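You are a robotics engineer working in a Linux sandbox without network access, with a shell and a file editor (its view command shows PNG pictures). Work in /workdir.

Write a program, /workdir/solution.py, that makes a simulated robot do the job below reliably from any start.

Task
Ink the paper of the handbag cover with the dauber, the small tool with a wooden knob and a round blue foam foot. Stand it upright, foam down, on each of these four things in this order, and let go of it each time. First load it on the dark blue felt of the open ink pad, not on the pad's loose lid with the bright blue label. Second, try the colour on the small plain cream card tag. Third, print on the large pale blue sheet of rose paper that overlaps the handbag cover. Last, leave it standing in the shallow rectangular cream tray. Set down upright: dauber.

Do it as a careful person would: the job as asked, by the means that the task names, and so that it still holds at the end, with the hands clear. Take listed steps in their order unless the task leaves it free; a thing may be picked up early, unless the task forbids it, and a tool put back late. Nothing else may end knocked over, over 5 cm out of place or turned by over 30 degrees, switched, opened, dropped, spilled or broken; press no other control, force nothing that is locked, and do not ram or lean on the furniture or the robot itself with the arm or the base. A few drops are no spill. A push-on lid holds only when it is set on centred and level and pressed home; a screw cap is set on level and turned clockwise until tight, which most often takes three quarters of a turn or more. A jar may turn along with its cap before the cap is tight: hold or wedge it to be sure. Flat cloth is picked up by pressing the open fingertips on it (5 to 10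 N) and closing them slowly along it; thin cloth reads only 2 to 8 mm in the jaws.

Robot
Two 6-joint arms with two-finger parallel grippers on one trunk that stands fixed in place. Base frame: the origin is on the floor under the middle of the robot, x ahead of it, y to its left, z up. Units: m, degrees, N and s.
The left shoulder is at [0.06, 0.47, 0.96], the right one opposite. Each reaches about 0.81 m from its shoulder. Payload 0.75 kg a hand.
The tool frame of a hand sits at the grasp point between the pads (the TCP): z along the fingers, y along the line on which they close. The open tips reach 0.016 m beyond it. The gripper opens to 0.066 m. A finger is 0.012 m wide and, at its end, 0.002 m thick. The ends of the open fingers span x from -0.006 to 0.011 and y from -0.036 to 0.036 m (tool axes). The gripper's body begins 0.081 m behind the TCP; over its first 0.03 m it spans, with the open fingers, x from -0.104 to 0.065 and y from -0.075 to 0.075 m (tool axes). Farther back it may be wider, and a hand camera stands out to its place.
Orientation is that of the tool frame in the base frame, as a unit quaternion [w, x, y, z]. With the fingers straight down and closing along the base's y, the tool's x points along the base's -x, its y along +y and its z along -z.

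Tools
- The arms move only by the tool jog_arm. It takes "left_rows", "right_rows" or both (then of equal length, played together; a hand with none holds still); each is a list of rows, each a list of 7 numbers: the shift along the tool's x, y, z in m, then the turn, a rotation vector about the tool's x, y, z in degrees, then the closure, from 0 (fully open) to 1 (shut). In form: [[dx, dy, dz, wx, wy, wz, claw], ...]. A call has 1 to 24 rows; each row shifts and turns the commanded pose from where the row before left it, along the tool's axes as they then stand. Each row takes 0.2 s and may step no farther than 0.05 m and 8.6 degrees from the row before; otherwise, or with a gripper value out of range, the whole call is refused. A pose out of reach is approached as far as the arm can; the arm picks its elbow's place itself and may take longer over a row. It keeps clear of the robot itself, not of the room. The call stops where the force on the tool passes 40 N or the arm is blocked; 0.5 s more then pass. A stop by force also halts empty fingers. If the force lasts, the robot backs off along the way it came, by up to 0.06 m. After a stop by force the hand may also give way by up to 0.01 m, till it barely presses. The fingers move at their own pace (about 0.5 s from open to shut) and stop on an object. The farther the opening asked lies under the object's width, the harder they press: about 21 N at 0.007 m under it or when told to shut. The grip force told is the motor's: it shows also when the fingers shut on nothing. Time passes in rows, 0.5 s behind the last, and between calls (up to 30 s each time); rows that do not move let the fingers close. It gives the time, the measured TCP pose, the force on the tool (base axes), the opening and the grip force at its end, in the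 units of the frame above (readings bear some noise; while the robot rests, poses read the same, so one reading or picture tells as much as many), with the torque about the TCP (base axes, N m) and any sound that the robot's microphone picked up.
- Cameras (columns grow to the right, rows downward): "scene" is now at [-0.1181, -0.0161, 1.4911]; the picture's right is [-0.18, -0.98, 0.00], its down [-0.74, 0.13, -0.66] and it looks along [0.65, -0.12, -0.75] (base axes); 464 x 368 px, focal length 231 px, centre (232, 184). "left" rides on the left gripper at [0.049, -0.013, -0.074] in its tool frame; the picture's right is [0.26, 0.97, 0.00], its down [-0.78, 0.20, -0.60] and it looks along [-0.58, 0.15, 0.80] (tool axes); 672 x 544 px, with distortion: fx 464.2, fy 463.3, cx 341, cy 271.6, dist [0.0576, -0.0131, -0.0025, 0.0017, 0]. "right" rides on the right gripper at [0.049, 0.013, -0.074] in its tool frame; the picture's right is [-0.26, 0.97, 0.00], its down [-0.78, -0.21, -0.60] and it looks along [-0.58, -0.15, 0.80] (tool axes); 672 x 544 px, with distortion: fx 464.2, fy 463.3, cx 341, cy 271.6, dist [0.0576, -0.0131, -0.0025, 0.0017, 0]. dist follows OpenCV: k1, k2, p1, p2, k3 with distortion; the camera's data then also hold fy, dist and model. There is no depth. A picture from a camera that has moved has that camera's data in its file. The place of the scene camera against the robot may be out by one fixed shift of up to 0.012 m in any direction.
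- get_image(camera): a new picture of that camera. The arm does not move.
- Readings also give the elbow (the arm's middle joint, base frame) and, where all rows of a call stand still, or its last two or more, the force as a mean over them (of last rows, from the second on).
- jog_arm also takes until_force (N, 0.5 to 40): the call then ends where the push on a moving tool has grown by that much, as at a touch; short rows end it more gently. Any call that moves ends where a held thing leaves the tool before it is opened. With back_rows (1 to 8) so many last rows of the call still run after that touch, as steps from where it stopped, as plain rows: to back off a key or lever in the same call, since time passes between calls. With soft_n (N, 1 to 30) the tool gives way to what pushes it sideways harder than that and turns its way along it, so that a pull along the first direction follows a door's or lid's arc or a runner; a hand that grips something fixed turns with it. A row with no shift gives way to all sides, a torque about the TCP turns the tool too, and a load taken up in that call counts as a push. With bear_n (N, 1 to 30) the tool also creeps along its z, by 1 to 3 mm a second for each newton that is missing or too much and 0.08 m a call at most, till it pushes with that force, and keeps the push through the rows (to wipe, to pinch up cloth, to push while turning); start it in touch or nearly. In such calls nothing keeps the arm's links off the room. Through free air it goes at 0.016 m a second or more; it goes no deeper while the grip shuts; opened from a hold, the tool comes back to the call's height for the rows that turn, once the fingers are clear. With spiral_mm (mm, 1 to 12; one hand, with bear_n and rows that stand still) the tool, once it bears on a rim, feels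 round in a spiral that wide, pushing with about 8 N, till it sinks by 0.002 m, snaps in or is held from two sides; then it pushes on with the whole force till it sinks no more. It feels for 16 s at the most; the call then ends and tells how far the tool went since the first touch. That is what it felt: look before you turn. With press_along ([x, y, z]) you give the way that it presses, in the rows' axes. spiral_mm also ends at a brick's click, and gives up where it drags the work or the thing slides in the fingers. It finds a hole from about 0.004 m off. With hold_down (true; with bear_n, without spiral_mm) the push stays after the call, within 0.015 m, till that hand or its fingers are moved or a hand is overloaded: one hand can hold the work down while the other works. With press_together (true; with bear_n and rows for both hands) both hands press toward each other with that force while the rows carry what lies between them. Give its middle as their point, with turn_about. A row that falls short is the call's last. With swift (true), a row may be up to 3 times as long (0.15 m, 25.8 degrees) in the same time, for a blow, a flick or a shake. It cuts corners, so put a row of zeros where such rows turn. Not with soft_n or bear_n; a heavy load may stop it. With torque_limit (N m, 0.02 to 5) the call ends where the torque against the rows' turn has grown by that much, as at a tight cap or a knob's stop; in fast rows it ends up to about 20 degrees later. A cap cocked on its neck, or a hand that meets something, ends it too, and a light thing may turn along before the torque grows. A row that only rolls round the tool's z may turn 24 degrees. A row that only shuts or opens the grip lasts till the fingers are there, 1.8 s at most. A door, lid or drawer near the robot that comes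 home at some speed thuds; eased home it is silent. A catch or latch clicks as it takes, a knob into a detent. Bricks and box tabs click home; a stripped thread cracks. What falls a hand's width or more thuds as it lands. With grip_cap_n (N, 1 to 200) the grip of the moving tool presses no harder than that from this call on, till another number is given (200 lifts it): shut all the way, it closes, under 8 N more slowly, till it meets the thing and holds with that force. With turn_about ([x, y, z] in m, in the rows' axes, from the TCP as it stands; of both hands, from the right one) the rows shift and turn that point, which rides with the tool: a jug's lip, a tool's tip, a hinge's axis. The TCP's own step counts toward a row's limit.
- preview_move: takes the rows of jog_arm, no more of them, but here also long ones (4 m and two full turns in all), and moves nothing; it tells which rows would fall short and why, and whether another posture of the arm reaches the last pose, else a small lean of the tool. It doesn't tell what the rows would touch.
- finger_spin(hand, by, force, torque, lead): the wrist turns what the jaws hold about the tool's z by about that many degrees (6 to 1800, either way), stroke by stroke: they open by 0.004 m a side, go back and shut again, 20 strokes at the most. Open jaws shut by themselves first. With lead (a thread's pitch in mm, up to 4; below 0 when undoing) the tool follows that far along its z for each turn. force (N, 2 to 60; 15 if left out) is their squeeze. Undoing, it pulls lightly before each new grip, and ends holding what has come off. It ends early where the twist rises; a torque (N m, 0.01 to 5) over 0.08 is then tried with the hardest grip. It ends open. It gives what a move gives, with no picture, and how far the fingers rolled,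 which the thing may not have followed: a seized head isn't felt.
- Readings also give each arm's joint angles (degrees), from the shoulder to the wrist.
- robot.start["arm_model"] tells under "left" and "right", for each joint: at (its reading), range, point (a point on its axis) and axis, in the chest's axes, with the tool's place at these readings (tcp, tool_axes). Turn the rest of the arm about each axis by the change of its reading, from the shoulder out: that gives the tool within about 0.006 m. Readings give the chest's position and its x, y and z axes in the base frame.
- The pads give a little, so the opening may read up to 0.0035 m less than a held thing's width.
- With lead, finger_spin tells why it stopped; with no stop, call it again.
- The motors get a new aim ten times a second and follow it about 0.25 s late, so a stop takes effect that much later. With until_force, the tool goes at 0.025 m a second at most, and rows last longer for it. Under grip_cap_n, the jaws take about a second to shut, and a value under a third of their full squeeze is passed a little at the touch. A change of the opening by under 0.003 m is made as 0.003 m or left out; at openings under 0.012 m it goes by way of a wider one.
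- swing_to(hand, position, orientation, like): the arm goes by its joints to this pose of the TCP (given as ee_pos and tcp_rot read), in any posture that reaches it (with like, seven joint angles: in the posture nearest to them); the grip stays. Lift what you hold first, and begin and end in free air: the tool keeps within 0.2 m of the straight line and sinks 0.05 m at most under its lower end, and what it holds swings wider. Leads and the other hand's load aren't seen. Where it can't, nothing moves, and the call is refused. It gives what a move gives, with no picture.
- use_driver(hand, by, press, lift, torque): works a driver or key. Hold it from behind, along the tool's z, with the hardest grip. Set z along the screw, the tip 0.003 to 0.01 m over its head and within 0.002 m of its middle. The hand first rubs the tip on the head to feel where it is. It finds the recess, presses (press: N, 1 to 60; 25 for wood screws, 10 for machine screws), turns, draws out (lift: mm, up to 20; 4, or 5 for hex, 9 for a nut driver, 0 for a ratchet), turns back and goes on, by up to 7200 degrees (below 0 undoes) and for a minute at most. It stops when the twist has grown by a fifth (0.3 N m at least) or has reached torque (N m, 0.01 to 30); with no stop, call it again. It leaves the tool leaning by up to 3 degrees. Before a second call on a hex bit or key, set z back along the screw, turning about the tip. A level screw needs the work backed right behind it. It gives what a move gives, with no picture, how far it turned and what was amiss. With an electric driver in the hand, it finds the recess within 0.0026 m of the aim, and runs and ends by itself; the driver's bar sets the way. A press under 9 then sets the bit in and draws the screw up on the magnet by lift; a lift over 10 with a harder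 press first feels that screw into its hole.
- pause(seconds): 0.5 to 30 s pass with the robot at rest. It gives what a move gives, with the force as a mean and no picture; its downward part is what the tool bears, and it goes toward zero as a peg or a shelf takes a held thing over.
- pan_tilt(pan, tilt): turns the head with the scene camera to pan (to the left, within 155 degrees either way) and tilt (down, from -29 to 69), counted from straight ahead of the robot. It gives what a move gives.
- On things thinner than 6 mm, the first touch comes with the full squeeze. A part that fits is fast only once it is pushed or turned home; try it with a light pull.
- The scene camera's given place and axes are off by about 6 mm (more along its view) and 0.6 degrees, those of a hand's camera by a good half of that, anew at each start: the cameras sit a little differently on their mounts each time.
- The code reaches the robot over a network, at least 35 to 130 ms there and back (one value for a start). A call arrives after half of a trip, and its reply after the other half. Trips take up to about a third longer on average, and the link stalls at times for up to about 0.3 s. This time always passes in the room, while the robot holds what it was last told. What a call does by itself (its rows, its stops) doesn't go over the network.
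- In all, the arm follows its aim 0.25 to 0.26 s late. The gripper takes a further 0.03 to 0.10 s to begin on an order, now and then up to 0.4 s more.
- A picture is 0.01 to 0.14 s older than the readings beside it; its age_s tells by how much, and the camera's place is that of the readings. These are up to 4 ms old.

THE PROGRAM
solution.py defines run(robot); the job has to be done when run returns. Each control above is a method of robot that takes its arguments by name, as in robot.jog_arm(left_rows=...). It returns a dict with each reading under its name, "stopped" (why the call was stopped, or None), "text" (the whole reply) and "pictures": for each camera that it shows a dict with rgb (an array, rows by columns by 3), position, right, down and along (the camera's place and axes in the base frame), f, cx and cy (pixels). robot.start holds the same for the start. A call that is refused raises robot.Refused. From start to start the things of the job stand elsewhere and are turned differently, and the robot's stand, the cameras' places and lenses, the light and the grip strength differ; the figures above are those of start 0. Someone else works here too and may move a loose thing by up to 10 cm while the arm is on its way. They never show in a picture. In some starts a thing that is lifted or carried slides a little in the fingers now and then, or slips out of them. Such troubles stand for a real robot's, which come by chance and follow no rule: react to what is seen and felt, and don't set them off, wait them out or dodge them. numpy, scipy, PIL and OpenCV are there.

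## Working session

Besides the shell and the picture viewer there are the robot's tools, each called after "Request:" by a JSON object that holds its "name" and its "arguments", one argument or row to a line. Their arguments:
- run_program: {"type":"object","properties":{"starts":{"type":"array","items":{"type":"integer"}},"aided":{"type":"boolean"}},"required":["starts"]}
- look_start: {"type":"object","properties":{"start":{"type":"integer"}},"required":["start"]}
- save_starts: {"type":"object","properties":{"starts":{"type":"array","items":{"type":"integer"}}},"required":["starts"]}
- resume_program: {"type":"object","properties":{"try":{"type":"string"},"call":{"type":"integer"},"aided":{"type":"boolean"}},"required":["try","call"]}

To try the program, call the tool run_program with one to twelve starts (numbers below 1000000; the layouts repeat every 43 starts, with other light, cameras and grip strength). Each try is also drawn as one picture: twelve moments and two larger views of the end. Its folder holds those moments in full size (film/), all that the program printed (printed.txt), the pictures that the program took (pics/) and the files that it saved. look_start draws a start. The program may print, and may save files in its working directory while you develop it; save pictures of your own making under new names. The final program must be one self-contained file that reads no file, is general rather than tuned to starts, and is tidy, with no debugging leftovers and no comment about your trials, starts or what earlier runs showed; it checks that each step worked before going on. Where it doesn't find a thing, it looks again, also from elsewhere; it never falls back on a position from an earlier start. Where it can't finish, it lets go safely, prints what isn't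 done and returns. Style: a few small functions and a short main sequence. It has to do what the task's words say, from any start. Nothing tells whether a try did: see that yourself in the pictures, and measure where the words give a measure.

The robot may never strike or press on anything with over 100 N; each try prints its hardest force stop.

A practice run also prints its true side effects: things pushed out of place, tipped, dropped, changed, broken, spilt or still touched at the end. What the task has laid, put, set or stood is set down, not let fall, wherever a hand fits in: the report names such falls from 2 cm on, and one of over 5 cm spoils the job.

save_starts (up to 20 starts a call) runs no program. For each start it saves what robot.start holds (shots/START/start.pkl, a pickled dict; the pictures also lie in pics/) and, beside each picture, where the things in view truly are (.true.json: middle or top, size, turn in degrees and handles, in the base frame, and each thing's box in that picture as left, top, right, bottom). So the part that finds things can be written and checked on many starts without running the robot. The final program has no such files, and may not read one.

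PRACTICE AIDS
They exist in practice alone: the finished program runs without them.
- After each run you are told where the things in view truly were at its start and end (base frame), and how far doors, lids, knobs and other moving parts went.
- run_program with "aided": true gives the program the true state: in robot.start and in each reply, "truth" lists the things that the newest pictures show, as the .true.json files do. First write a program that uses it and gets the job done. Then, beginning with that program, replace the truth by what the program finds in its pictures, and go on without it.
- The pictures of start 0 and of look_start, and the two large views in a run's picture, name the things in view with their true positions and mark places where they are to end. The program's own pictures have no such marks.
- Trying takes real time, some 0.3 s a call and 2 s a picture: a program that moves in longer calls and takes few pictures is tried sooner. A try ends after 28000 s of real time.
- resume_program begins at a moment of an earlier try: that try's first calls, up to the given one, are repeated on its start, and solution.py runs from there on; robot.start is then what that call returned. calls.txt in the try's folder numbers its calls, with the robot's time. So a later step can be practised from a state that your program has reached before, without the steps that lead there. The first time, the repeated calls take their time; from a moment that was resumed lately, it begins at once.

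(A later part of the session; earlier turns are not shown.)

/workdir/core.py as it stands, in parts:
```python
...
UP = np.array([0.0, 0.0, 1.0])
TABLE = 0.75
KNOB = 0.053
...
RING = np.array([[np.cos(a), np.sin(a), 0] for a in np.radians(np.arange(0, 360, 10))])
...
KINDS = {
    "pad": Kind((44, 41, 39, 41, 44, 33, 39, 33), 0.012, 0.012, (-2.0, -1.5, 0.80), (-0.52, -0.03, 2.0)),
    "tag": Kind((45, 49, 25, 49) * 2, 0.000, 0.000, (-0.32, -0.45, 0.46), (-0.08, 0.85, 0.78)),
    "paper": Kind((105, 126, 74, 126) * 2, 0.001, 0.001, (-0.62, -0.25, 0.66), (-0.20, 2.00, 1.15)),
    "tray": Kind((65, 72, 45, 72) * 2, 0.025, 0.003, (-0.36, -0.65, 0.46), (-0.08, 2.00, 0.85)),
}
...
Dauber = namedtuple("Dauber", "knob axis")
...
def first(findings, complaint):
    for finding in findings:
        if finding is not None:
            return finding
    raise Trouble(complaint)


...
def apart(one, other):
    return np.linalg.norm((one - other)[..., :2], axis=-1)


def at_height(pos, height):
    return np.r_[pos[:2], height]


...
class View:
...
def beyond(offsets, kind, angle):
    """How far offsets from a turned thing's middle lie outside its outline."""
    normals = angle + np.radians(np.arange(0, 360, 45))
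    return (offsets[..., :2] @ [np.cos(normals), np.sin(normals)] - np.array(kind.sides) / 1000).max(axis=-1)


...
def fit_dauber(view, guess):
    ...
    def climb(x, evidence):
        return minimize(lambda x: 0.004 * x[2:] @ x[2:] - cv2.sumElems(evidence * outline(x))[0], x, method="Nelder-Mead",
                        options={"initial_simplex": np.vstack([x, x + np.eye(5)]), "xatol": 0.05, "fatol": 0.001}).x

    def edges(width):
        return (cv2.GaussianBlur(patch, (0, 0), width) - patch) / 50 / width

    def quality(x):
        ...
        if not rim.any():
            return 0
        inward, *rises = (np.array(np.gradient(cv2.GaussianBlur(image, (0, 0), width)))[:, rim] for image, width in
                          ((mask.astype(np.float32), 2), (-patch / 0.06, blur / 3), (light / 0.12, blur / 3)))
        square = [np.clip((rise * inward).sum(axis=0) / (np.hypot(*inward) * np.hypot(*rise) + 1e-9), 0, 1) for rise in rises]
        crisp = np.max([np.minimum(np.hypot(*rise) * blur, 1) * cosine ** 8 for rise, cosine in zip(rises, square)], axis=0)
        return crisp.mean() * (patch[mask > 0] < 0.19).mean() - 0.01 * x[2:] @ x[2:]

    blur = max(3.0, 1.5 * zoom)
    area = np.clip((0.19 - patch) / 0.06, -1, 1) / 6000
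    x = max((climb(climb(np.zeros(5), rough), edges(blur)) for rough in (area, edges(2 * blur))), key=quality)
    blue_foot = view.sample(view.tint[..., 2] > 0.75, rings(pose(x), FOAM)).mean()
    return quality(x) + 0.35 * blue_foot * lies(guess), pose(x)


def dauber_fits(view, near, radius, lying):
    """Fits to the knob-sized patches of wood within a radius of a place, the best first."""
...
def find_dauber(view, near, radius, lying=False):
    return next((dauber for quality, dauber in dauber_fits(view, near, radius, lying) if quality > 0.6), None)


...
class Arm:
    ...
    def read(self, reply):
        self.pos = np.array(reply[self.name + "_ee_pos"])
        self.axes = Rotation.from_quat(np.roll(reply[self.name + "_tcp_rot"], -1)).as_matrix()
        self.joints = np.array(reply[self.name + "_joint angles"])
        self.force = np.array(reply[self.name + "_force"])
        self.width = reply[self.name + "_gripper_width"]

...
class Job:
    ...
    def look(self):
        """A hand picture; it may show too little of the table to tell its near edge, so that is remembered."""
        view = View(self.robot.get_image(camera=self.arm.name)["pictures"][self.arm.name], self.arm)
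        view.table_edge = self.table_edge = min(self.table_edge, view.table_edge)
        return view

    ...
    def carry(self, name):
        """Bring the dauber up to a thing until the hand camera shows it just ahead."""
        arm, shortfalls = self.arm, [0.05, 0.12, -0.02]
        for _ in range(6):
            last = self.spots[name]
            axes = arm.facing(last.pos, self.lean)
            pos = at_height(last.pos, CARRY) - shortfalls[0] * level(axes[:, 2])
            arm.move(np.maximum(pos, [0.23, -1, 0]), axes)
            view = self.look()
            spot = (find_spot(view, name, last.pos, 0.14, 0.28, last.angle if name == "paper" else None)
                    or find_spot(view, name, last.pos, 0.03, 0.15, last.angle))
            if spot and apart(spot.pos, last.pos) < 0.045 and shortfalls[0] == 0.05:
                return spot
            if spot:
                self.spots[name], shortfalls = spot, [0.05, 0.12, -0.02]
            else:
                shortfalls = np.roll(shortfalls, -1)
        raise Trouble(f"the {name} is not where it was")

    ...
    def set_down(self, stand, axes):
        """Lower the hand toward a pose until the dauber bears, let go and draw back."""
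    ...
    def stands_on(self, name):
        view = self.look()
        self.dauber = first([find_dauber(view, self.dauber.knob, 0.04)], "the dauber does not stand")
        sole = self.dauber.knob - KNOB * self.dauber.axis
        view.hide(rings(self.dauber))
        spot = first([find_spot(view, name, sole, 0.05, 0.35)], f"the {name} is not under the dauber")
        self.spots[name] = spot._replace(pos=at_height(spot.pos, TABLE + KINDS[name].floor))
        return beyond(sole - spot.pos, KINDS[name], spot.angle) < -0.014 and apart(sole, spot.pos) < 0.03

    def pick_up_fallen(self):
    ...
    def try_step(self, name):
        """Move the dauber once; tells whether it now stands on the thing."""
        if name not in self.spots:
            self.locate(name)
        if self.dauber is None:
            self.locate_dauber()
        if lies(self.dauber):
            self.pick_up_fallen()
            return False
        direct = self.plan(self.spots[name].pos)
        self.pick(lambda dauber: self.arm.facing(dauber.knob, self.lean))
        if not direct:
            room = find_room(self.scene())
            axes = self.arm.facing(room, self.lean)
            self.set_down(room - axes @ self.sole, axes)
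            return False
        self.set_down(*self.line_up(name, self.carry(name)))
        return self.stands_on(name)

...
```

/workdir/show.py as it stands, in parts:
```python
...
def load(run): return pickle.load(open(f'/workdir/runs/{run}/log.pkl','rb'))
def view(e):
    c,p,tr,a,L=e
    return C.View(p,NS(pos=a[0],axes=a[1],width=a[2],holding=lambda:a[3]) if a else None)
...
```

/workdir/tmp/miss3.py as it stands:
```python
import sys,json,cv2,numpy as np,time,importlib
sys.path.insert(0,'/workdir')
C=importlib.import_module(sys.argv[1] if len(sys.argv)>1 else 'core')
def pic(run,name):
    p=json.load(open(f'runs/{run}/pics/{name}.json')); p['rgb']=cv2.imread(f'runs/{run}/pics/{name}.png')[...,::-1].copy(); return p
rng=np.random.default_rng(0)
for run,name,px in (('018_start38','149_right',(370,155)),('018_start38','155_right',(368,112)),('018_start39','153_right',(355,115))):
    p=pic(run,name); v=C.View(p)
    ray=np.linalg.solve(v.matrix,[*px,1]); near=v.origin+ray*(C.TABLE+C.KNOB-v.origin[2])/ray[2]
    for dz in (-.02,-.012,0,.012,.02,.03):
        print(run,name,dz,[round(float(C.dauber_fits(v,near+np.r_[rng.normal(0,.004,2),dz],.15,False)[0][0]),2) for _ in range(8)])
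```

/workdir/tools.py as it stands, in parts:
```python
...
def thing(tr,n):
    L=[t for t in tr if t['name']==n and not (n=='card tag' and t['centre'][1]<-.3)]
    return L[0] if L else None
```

```bash
cd /workdir; cp core.py solution.py; for s in 34 36; do echo $s; grep TRACE runs/019_start$s/out.txt | cut -c1-230; done
```

```text
34
 110.4 TRACE aim (627 194 839) pos (622 197 828) F [-18.6   6.4   3.2] w 0.0201 dauber ('(621 201 809)', 1) paper (618 197 751) [ 21.6  44.7   0.   73.1  26.   32.4 137.2]
 111.5 TRACE aim (622 196 823) pos (620 198 818) F [ 4.4 -1.6  4.3] w 0.0201 dauber ('(619 202 799)', 1) paper (618 197 751) [ 21.6  45.3   0.   73.9  26.8  31.3 136.2]
 112.7 TRACE aim (622 196 820) pos (619 198 812) F [-2.8  2.6  4.3] w 0.0201 dauber ('(618 202 793)', 2) paper (618 197 751) [ 21.7  45.9   0.   73.9  26.7  31.  136.2]
 113.9 TRACE aim (622 196 817) pos (619 198 809) F [-4.8  3.4  4.5] w 0.0201 dauber ('(618 202 791)', 2) paper (618 197 751) [ 21.7  46.2   0.   73.9  26.8  30.8 136. ]
 115.0 TRACE aim (622 196 814) pos (619 198 806) F [-4.8  1.7  5. ] w 0.0201 dauber ('(618 202 788)', 2) paper (618 197 751) [ 21.7  46.5   0.   73.9  27.1  30.6 135.7]
 116.2 TRACE aim (622 196 811) pos (619 198 805) F [-3.3  1.5  4.5] w 0.0201 dauber ('(619 202 786)', 2) paper (618 197 751) [ 21.7  46.7   0.   73.9  27.4  30.2 135.3]
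 117.4 TRACE aim (622 196 808) pos (620 198 802) F [-1.3  2.1  6.3] w 0.0201 dauber ('(619 202 784)', 2) paper (618 197 751) [ 21.7  47.    0.   73.9  27.6  29.9 135.1]
 118.6 TRACE aim (622 196 805) pos (620 197 802) F [-4.4  2.5  6.8] w 0.0201 dauber ('(619 201 784)', 1) paper (618 197 751) [ 21.7  47.    0.   73.9  27.8  29.7 134.9]
 119.8 TRACE aim (622 196 802) pos (621 196 802) F [-9.   3.5  9.7] w 0.0201 dauber ('(620 201 784)', 1) paper (619 197 751) [ 21.8  47.1   0.   73.9  28.3  29.3 134.5]
 122.2 TRACE aim (622 196 802) pos (621 196 802) F [ 5.8 -2.6 -0.1] w 0.0499 dauber ('(618 204 784)', 0) paper (618 198 751) [ 21.7  47.1   0.   73.9  29.   29.3 133.8]
 124.4 TRACE aim (605 217 922) pos (603 215 895) F [14.2 -5.8 -4.9] w 0.0499 dauber ('(618 204 784)', 0) paper (618 198 751) [ 20.6  34.3   0.   78.2  23.2  37.8 140.3]
36
 113.8 TRACE aim (620 97 839) pos (618 101 829) F [-1.1  0.9  4.4] w 0.02 dauber ('(618 103 812)', 1) paper (618 97 751) [ 29.6  54.2   0.   54.3  20.5  40.9 144.3]
 115.0 TRACE aim (617 99 825) pos (617 102 817) F [2.8 0.2 4.4] w 0.02 dauber ('(617 104 801)', 2) paper (618 97 751) [ 29.6  54.9   0.   54.8  20.5  39.9 144.1]
 116.2 TRACE aim (617 99 822) pos (617 102 814) F [ 3.1 -1.6  5.2] w 0.02 dauber ('(617 104 798)', 1) paper (618 97 751) [ 29.6  55.2   0.   54.9  20.7  39.6 143.9]
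 117.3 TRACE aim (617 99 819) pos (616 102 811) F [2.6 0.  5.3] w 0.02 dauber ('(617 104 795)', 1) paper (618 97 751) [ 29.6  55.5   0.   54.9  20.7  39.4 143.9]
 118.5 TRACE aim (617 99 816) pos (616 102 809) F [0.9 0.5 4.8] w 0.02 dauber ('(617 104 792)', 1) paper (618 97 751) [ 29.7  55.7   0.   54.9  20.8  39.1 143.8]
 119.6 TRACE aim (617 99 813) pos (615 102 804) F [-5.4  2.5  4.3] w 0.02 dauber ('(616 104 787)', 2) paper (618 97 751) [ 29.7  56.2   0.   55.   21.2  38.8 143.4]
 120.7 TRACE aim (617 99 810) pos (615 102 801) F [-8.3  5.3  4.3] w 0.02 dauber ('(615 104 784)', 2) paper (618 97 751) [ 29.7  56.5   0.   55.   21.3  38.8 143.4]
 121.9 TRACE aim (617 99 807) pos (615 101 801) F [-11.5   6.8   6.9] w 0.02 dauber ('(615 104 784)', 2) paper (618 97 751) [ 29.7  56.5   0.   55.   21.4  38.6 143.2]
 123.0 TRACE aim (617 99 804) pos (616 101 801) F [-2.2  2.2  8.3] w 0.02 dauber ('(617 103 784)', 1) paper (622 100 751) [ 29.7  56.6   0.   55.   21.7  38.1 142.8]
 124.2 TRACE aim (617 99 801) pos (617 100 800) F [-8.1  5.6  9.8] w 0.02 dauber ('(617 102 784)', 1) paper (631 106 751) [ 29.7  56.7   0.   55.   22.   37.9 142.8]
 126.6 TRACE aim (617 99 801) pos (617 100 800) F [-4.7  1.8 -0.8] w 0.05 dauber ('(616 102 784)', 0) paper (641 112 751) [ 29.7  56.7   0.   54.9  21.6  38.  142.9]
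 128.7 TRACE aim (603 120 921) pos (600 120 889) F [ 21.7 -12.2  -4.3] w 0.05 dauber ('(616 102 784)', 0) paper (641 112 751) [ 28.6  43.9   0.   61.7  20.2  44.4 144.5]
```

```bash
cd /workdir; python - <<'EOF'
s=open('core.py').read()
old="""    blur = max(3.0, 1.5 * zoom)
    area = np.clip((0.19 - patch) / 0.06, -1, 1) / 6000
    x = max((climb(climb(np.zeros(5), rough), edges(blur)) for rough in (area, edges(2 * blur))), key=quality)
"""
new="""    def best_from(starts):
        return max((climb(climb(x, rough), edges(blur)) for x in starts for rough in (area, edges(2 * blur))), key=quality)

    blur = max(3.0, 1.5 * zoom)
    area = np.clip((0.19 - patch) / 0.06, -1, 1) / 6000
    x = best_from([np.zeros(5)])
    if 0.35 < quality(x) < 0.8:
        x = max(x, best_from(np.pad(2 * RING[::9], ((0, 0), (0, 2)))), key=quality)
"""
assert old in s
open('core_new.py','w').write(s.replace(old,new))
EOF
python tmp/miss3.py core_new
cat > tmp/zpred.py <<'EOF'
import re,glob,numpy as np
rows=[]
for f in sorted(glob.glob('/workdir/runs/01[2-7]*/out.txt')):
    L=open(f).read().split('\n')
    for i,l in enumerate(L):
        m=re.search(r'>> set_down\s+\((\S+) (\S+) (\S+)\)',l)
        if not m: continue
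        st=float(m[3]); z=None
        for k in L[i+1:i+30]:
            t=re.search(r'lower_to_touch \S+ at \((\S+) (\S+) (\S+)\)',k)
            if t: z=float(t[3])
            d=re.search(r'dauber_fits.*-> \[(\S+) \[\((\S+) (\S+) (\S+)\)',k)
            if d:
                if z and float(d[1])>.8 and 'False' in k and st>795: rows.append((float(d[4])-st,float(d[4])-z))
                break
rows=np.array(rows); print(len(rows)); print(np.percentile(rows,[0,5,50,95,100],axis=0))
EOF
python tmp/zpred.py
```

```text
018_start38 149_right -0.02 [0.89, 0.9, 0.89, 0.88, 0.89, 0.89, 0.9, 0.89]
018_start38 149_right -0.012 [0.93, 0.94, 0.94, 0.94, 0.93, 0.94, 0.94, 0.93]
018_start38 149_right 0 [0.97, 0.97, 0.97, 0.97, 0.97, 0.96, 0.96, 0.97]
018_start38 149_right 0.012 [0.96, 0.96, 0.96, 0.96, 0.95, 0.96, 0.96, 0.96]
018_start38 149_right 0.02 [0.92, 0.93, 0.92, 0.93, 0.92, 0.93, 0.93, 0.92]
018_start38 149_right 0.03 [0.87, 0.87, 0.87, 0.86, 0.86, 0.87, 0.86, 0.86]
018_start38 155_right -0.02 [0.8, 0.75, 0.81, 0.81, 0.51, 0.68, 0.72, 0.77]
018_start38 155_right -0.012 [0.87, 0.92, 0.87, 0.87, 0.86, 0.87, 0.83, 0.87]
018_start38 155_right 0 [0.91, 0.89, 0.91, 0.92, 0.91, 0.92, 0.91, 0.92]
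018_start38 155_right 0.012 [0.91, 0.9, 0.39, 0.39, 0.9, 0.89, 0.92, 0.91]
018_start38 155_right 0.02 [0.87, 0.88, 0.87, 0.84, 0.86, 0.88, 0.87, 0.85]
018_start38 155_right 0.03 [0.83, 0.77, 0.84, 0.78, 0.79, 0.83, 0.8, 0.83]
018_start39 153_right -0.02 [0.78, 0.78, 0.78, 0.63, 0.78, 0.77, 0.72, 0.77]
018_start39 153_right -0.012 [0.82, 0.8, 0.82, 0.83, 0.84, 0.84, 0.84, 0.83]
018_start39 153_right 0 [0.88, 0.88, 0.89, 0.87, 0.87, 0.88, 0.89, 0.88]
018_start39 153_right 0.012 [0.89, 0.89, 0.88, 0.89, 0.86, 0.87, 0.88, 0.88]
018_start39 153_right 0.02 [0.84, 0.86, 0.86, 0.85, 0.87, 0.86, 0.86, 0.86]
018_start39 153_right 0.03 [0.81, 0.81, 0.82, 0.8, 0.81, 0.81, 0.8, 0.82]
120
[[-14.  -25. ]
 [-12.   -6.1]
 [ -2.   -1. ]
 [  8.    7. ]
 [ 17.   19. ]]
```

```bash
cd /workdir; cat > tmp/replay_cmp.py <<'EOF'
import sys,glob,time,pickle; sys.path.insert(0,'/workdir')
import cv2; cv2.setNumThreads(1)
import numpy as np, core as A, core_new as B, show
from tools import thing
from multiprocessing import Pool
def one(d):
    run=d.split('/')[-2]; out=[]
    for i,e in enumerate(show.load(run)):
        for n,ar,r in e[4]:
            if n!='dauber_fits' or not e[2]: continue
            if len(ar)<3: ar=list(ar)+[False]
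            t=thing(e[2],'ink dauber'); v=show.view(e); row=[run,i,e[0],bool(ar[2]),t['tilt'] if t else -1]
            T=np.array(t['centre']) if t else np.zeros(3)
            for M in (A,B):
                t0=time.time(); F=M.dauber_fits(v,*ar); dt=time.time()-t0
                near=[f for f in F if A.apart(f[1].knob,T)<.04]; bad=[f[0] for f in F if A.apart(f[1].knob,T)>=.04]
                row+=[near[0][0] if near else 0,max(bad+[0]),dt]
            out.append(row+[bool(t) and A.apart(T,ar[0])<ar[1]])
    return out
if __name__=='__main__':
    R=sum(Pool(2).map(one,sorted(glob.glob('/workdir/runs/01[03-7]*/log.pkl')),1),[])
    pickle.dump(R,open('/workdir/tmp/cmp.pkl','wb')); print(len(R))
EOF
OMP_NUM_THREADS=1 OPENBLAS_NUM_THREADS=1 timeout 570 python tmp/replay_cmp.py
```

```text
(no output)
```

```bash
cd /workdir; pkill -f replay_cmp; ls -la tmp/cmp.pkl; python - <<'EOF'
import re
s=open('tmp/replay_cmp.py').read()
s=s.replace("    return out\n","    print(run,len(out),flush=True)\n    return out\n").replace("Pool(2)","get_context('spawn').Pool(2)").replace("from multiprocessing import Pool","from multiprocessing import get_context")
open('tmp/replay_cmp.py','w').write(s)
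EOF
OMP_NUM_THREADS=1 OPENBLAS_NUM_THREADS=1 nohup python tmp/replay_cmp.py > tmp/cmp.out 2>&1 &
sleep 240; cat tmp/cmp.out
```

```text
010_start13 15
010_start11 16
010_start14 4
010_start15 4
010_start16 4
010_start17 14
010_start6 15
010_start8 14
013_start51 17
013_start53 4
013_start54 19
013_start52 84
013_start56 19
014_start52 98
ls: cannot access 'tmp/cmp.pkl': No such file or directory
```

```bash
cd /workdir; for i in $(seq 56); do [ -f tmp/cmp.pkl ] && break; sleep 10; done; wc -l tmp/cmp.out; ls tmp/cmp.pkl
```

```text
20 tmp/cmp.outls: cannot access 'tmp/cmp.pkl': No such file or directory
```

```bash
cd /workdir; cat tmp/cmp.out | tail -8; ps aux --sort=-%cpu | head -6 | cut -c1-200; free -m
```

```text
014_start53 27
014_start55 40
014_start57 54
014_start58 371
014_start59 44
013_start55 735
015_start60 52
015_start55 98
USER       PID %CPU %MEM    VSZ   RSS TTY      STAT START   TIME COMMAND
root      6694  0.3  0.0      0     0 ?        I    16:13   0:14 [kdamond.0]
root         1  0.2  0.3  65456 13556 ?        S<Ll 03:33   2:24 /process_api --firecracker-init --addr 0.0.0.0:2024 --max-ws-buffer-size 32768 --block-local-connections --log-vsock-port 5002 --contro
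               total        used        free      shared  buff/cache   available
Mem:            3984        1022        2499          13         696        2962
Swap:              0           0           0
```

```bash
cd /workdir; python - <<'EOF'
s=open('core_new.py').read()
def rep(a,b):
    global s
    assert s.count(a)==1,a
    s=s.replace(a,b)
rep("""            self.set_down(room - axes @ self.sole, axes)
            return False
""","""            self.set_down(room - axes @ self.sole, axes)
            self.dauber = Dauber(room + KNOB * UP, UP)
            return False
""")
rep("""        view = self.look()
        self.dauber = first([find_dauber(view, self.dauber.knob, 0.04)], "the dauber does not stand")
""","""        \"\"\"Whether the released dauber is seen upright, its whole foot on the thing and near the middle.\"\"\"
        view, kind = self.look(), KINDS[name]
        self.dauber = first([find_dauber(view, self.dauber.knob, 0.04)], "the dauber does not stand")
""")
rep("""        self.spots[name] = spot._replace(pos=at_height(spot.pos, TABLE + KINDS[name].floor))
        return beyond(sole - spot.pos, KINDS[name], spot.angle) < -0.014 and apart(sole, spot.pos) < 0.03
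""","""        self.spots[name] = spot._replace(pos=at_height(spot.pos, TABLE + kind.floor))
        leeway = max(0.03, 0.6 * min(kind.sides) / 1000)
        return beyond(sole - spot.pos, kind, spot.angle) < -0.014 and apart(sole, spot.pos) < leeway
""")
open('core_new.py','w').write(s)
EOF
for i in $(seq 56); do [ -f tmp/cmp.pkl ] && break; sleep 10; done; wc -l tmp/cmp.out; ls tmp/cmp.pkl
```

```text
37 tmp/cmp.outls: cannot access 'tmp/cmp.pkl': No such file or directory
```

```bash
cd /workdir; cmp core.py solution.py && echo "solution == core"; diff core.py core_new.py; ps aux | grep -c "[m]ultiprocessing.spawn"; wc -l tmp/cmp.out; tail -2 tmp/cmp.out; ls -la tmp/cmp.pkl
```

```text
solution == core
206a207,209
>     def best_from(starts):
>         return max((climb(climb(x, rough), edges(blur)) for x in starts for rough in (area, edges(2 * blur))), key=quality)
> 
209c212,214
<     x = max((climb(climb(np.zeros(5), rough), edges(blur)) for rough in (area, edges(2 * blur))), key=quality)
---
>     x = best_from([np.zeros(5)])
>     if 0.35 < quality(x) < 0.8:
>         x = max(x, best_from(np.pad(2 * RING[::9], ((0, 0), (0, 2)))), key=quality)
562c567,568
<         view = self.look()
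---
>         """Whether the released dauber is seen upright, its whole foot on the thing and near the middle."""
>         view, kind = self.look(), KINDS[name]
567,568c573,575
<         self.spots[name] = spot._replace(pos=at_height(spot.pos, TABLE + KINDS[name].floor))
<         return beyond(sole - spot.pos, KINDS[name], spot.angle) < -0.014 and apart(sole, spot.pos) < 0.03
---
>         self.spots[name] = spot._replace(pos=at_height(spot.pos, TABLE + kind.floor))
>         leeway = max(0.03, 0.6 * min(kind.sides) / 1000)
>         return beyond(sole - spot.pos, kind, spot.angle) < -0.014 and apart(sole, spot.pos) < leeway
598a606
>             self.dauber = Dauber(room + KNOB * UP, UP)
0
39 tmp/cmp.out
016_start66 600
2819
-rw-r--r-- 1 agent agent 258285 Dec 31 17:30 tmp/cmp.pkl
```

```bash
cd /workdir; cat > tmp/cmp_rep.py <<'EOF'
import pickle,numpy as np
R=pickle.load(open('/workdir/tmp/cmp.pkl','rb'))
H=[r for r in R if r[2]!='scene']
for label,sel in (('upright sought, upright there',lambda r:not r[3] and 0<=r[4]<10 and r[11]),('lying sought, lying there',lambda r:r[3] and r[4]>60 and r[11])):
    P=np.array([[r[5],r[8]] for r in H if sel(r)]); print(label,len(P),'found old/new',(P>.6).sum(0),'q>.8',(P>.8).sum(0))
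for ly in (False,True):
    N=[r for r in H if r[3]==ly]; P=np.array([[r[6],r[9]] for r in N]); print('decoys lying' if ly else 'decoys upright',len(P),'>.6',(P>.6).sum(0),'>.55',(P>.55).sum(0),'max',P.max(0).round(2))
    print('  ',[(r[0],r[1],round(float(r[6]),2),round(float(r[9]),2)) for r in N if r[9]>.6][:24])
for label,sel in (('upright sought, lying there',lambda r:not r[3] and r[4]>60),('lying sought, upright there',lambda r:r[3] and 0<=r[4]<10)):
    P=np.array([[r[5],r[8]] for r in H if sel(r)]).reshape(-1,2); print(label,len(P),'>.6',(P>.6).sum(0))
S=[r for r in R if r[2]=='scene' and not r[3] and 0<=r[4]<10]
print('scene first rank',len(S),sum(r[5]>r[6] for r in S),sum(r[8]>r[9] for r in S))
for c in ('scene','hand'):
    T=np.array([[r[7],r[10]] for r in R if (r[2]=='scene')==(c=='scene')]); print(c,'time',np.percentile(T,[50,95,100],axis=0).round(2).tolist())
EOF
python tmp/cmp_rep.py
```

```text
upright sought, upright there 531 found old/new [523 523] q>.8 [521 522]
lying sought, lying there 320 found old/new [244 244] q>.8 [228 229]
decoys upright 1524 >.6 [0 0] >.55 [0 1] max [0.54 0.55]
   []
decoys lying 1202 >.6 [1 1] >.55 [2 2] max [0.66 0.66]
   [('014_start59', 20, 0.66, 0.66)]
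upright sought, lying there 543 >.6 [0 0]
lying sought, upright there 8 >.6 [0 0]
scene first rank 42 41 41
scene time [[1.66, 2.54], [1.84, 3.36], [1.96, 4.07]]
hand time [[0.27, 0.3], [0.78, 0.99], [0.96, 2.22]]
```

```bash
cd /workdir; cp core_new.py core.py; cp core.py tmp/core_v10.py; cp core.py solution.py; python -c "import solution"; python -c "print([(s,s%43) for s in (40,41,42,206,208,210,211,731,1234,9999,54321,777777)])"
```

```text
[(40, 40), (41, 41), (42, 42), (206, 34), (208, 36), (210, 38), (211, 39), (731, 0), (1234, 30), (9999, 23), (54321, 12), (777777, 36)]
```

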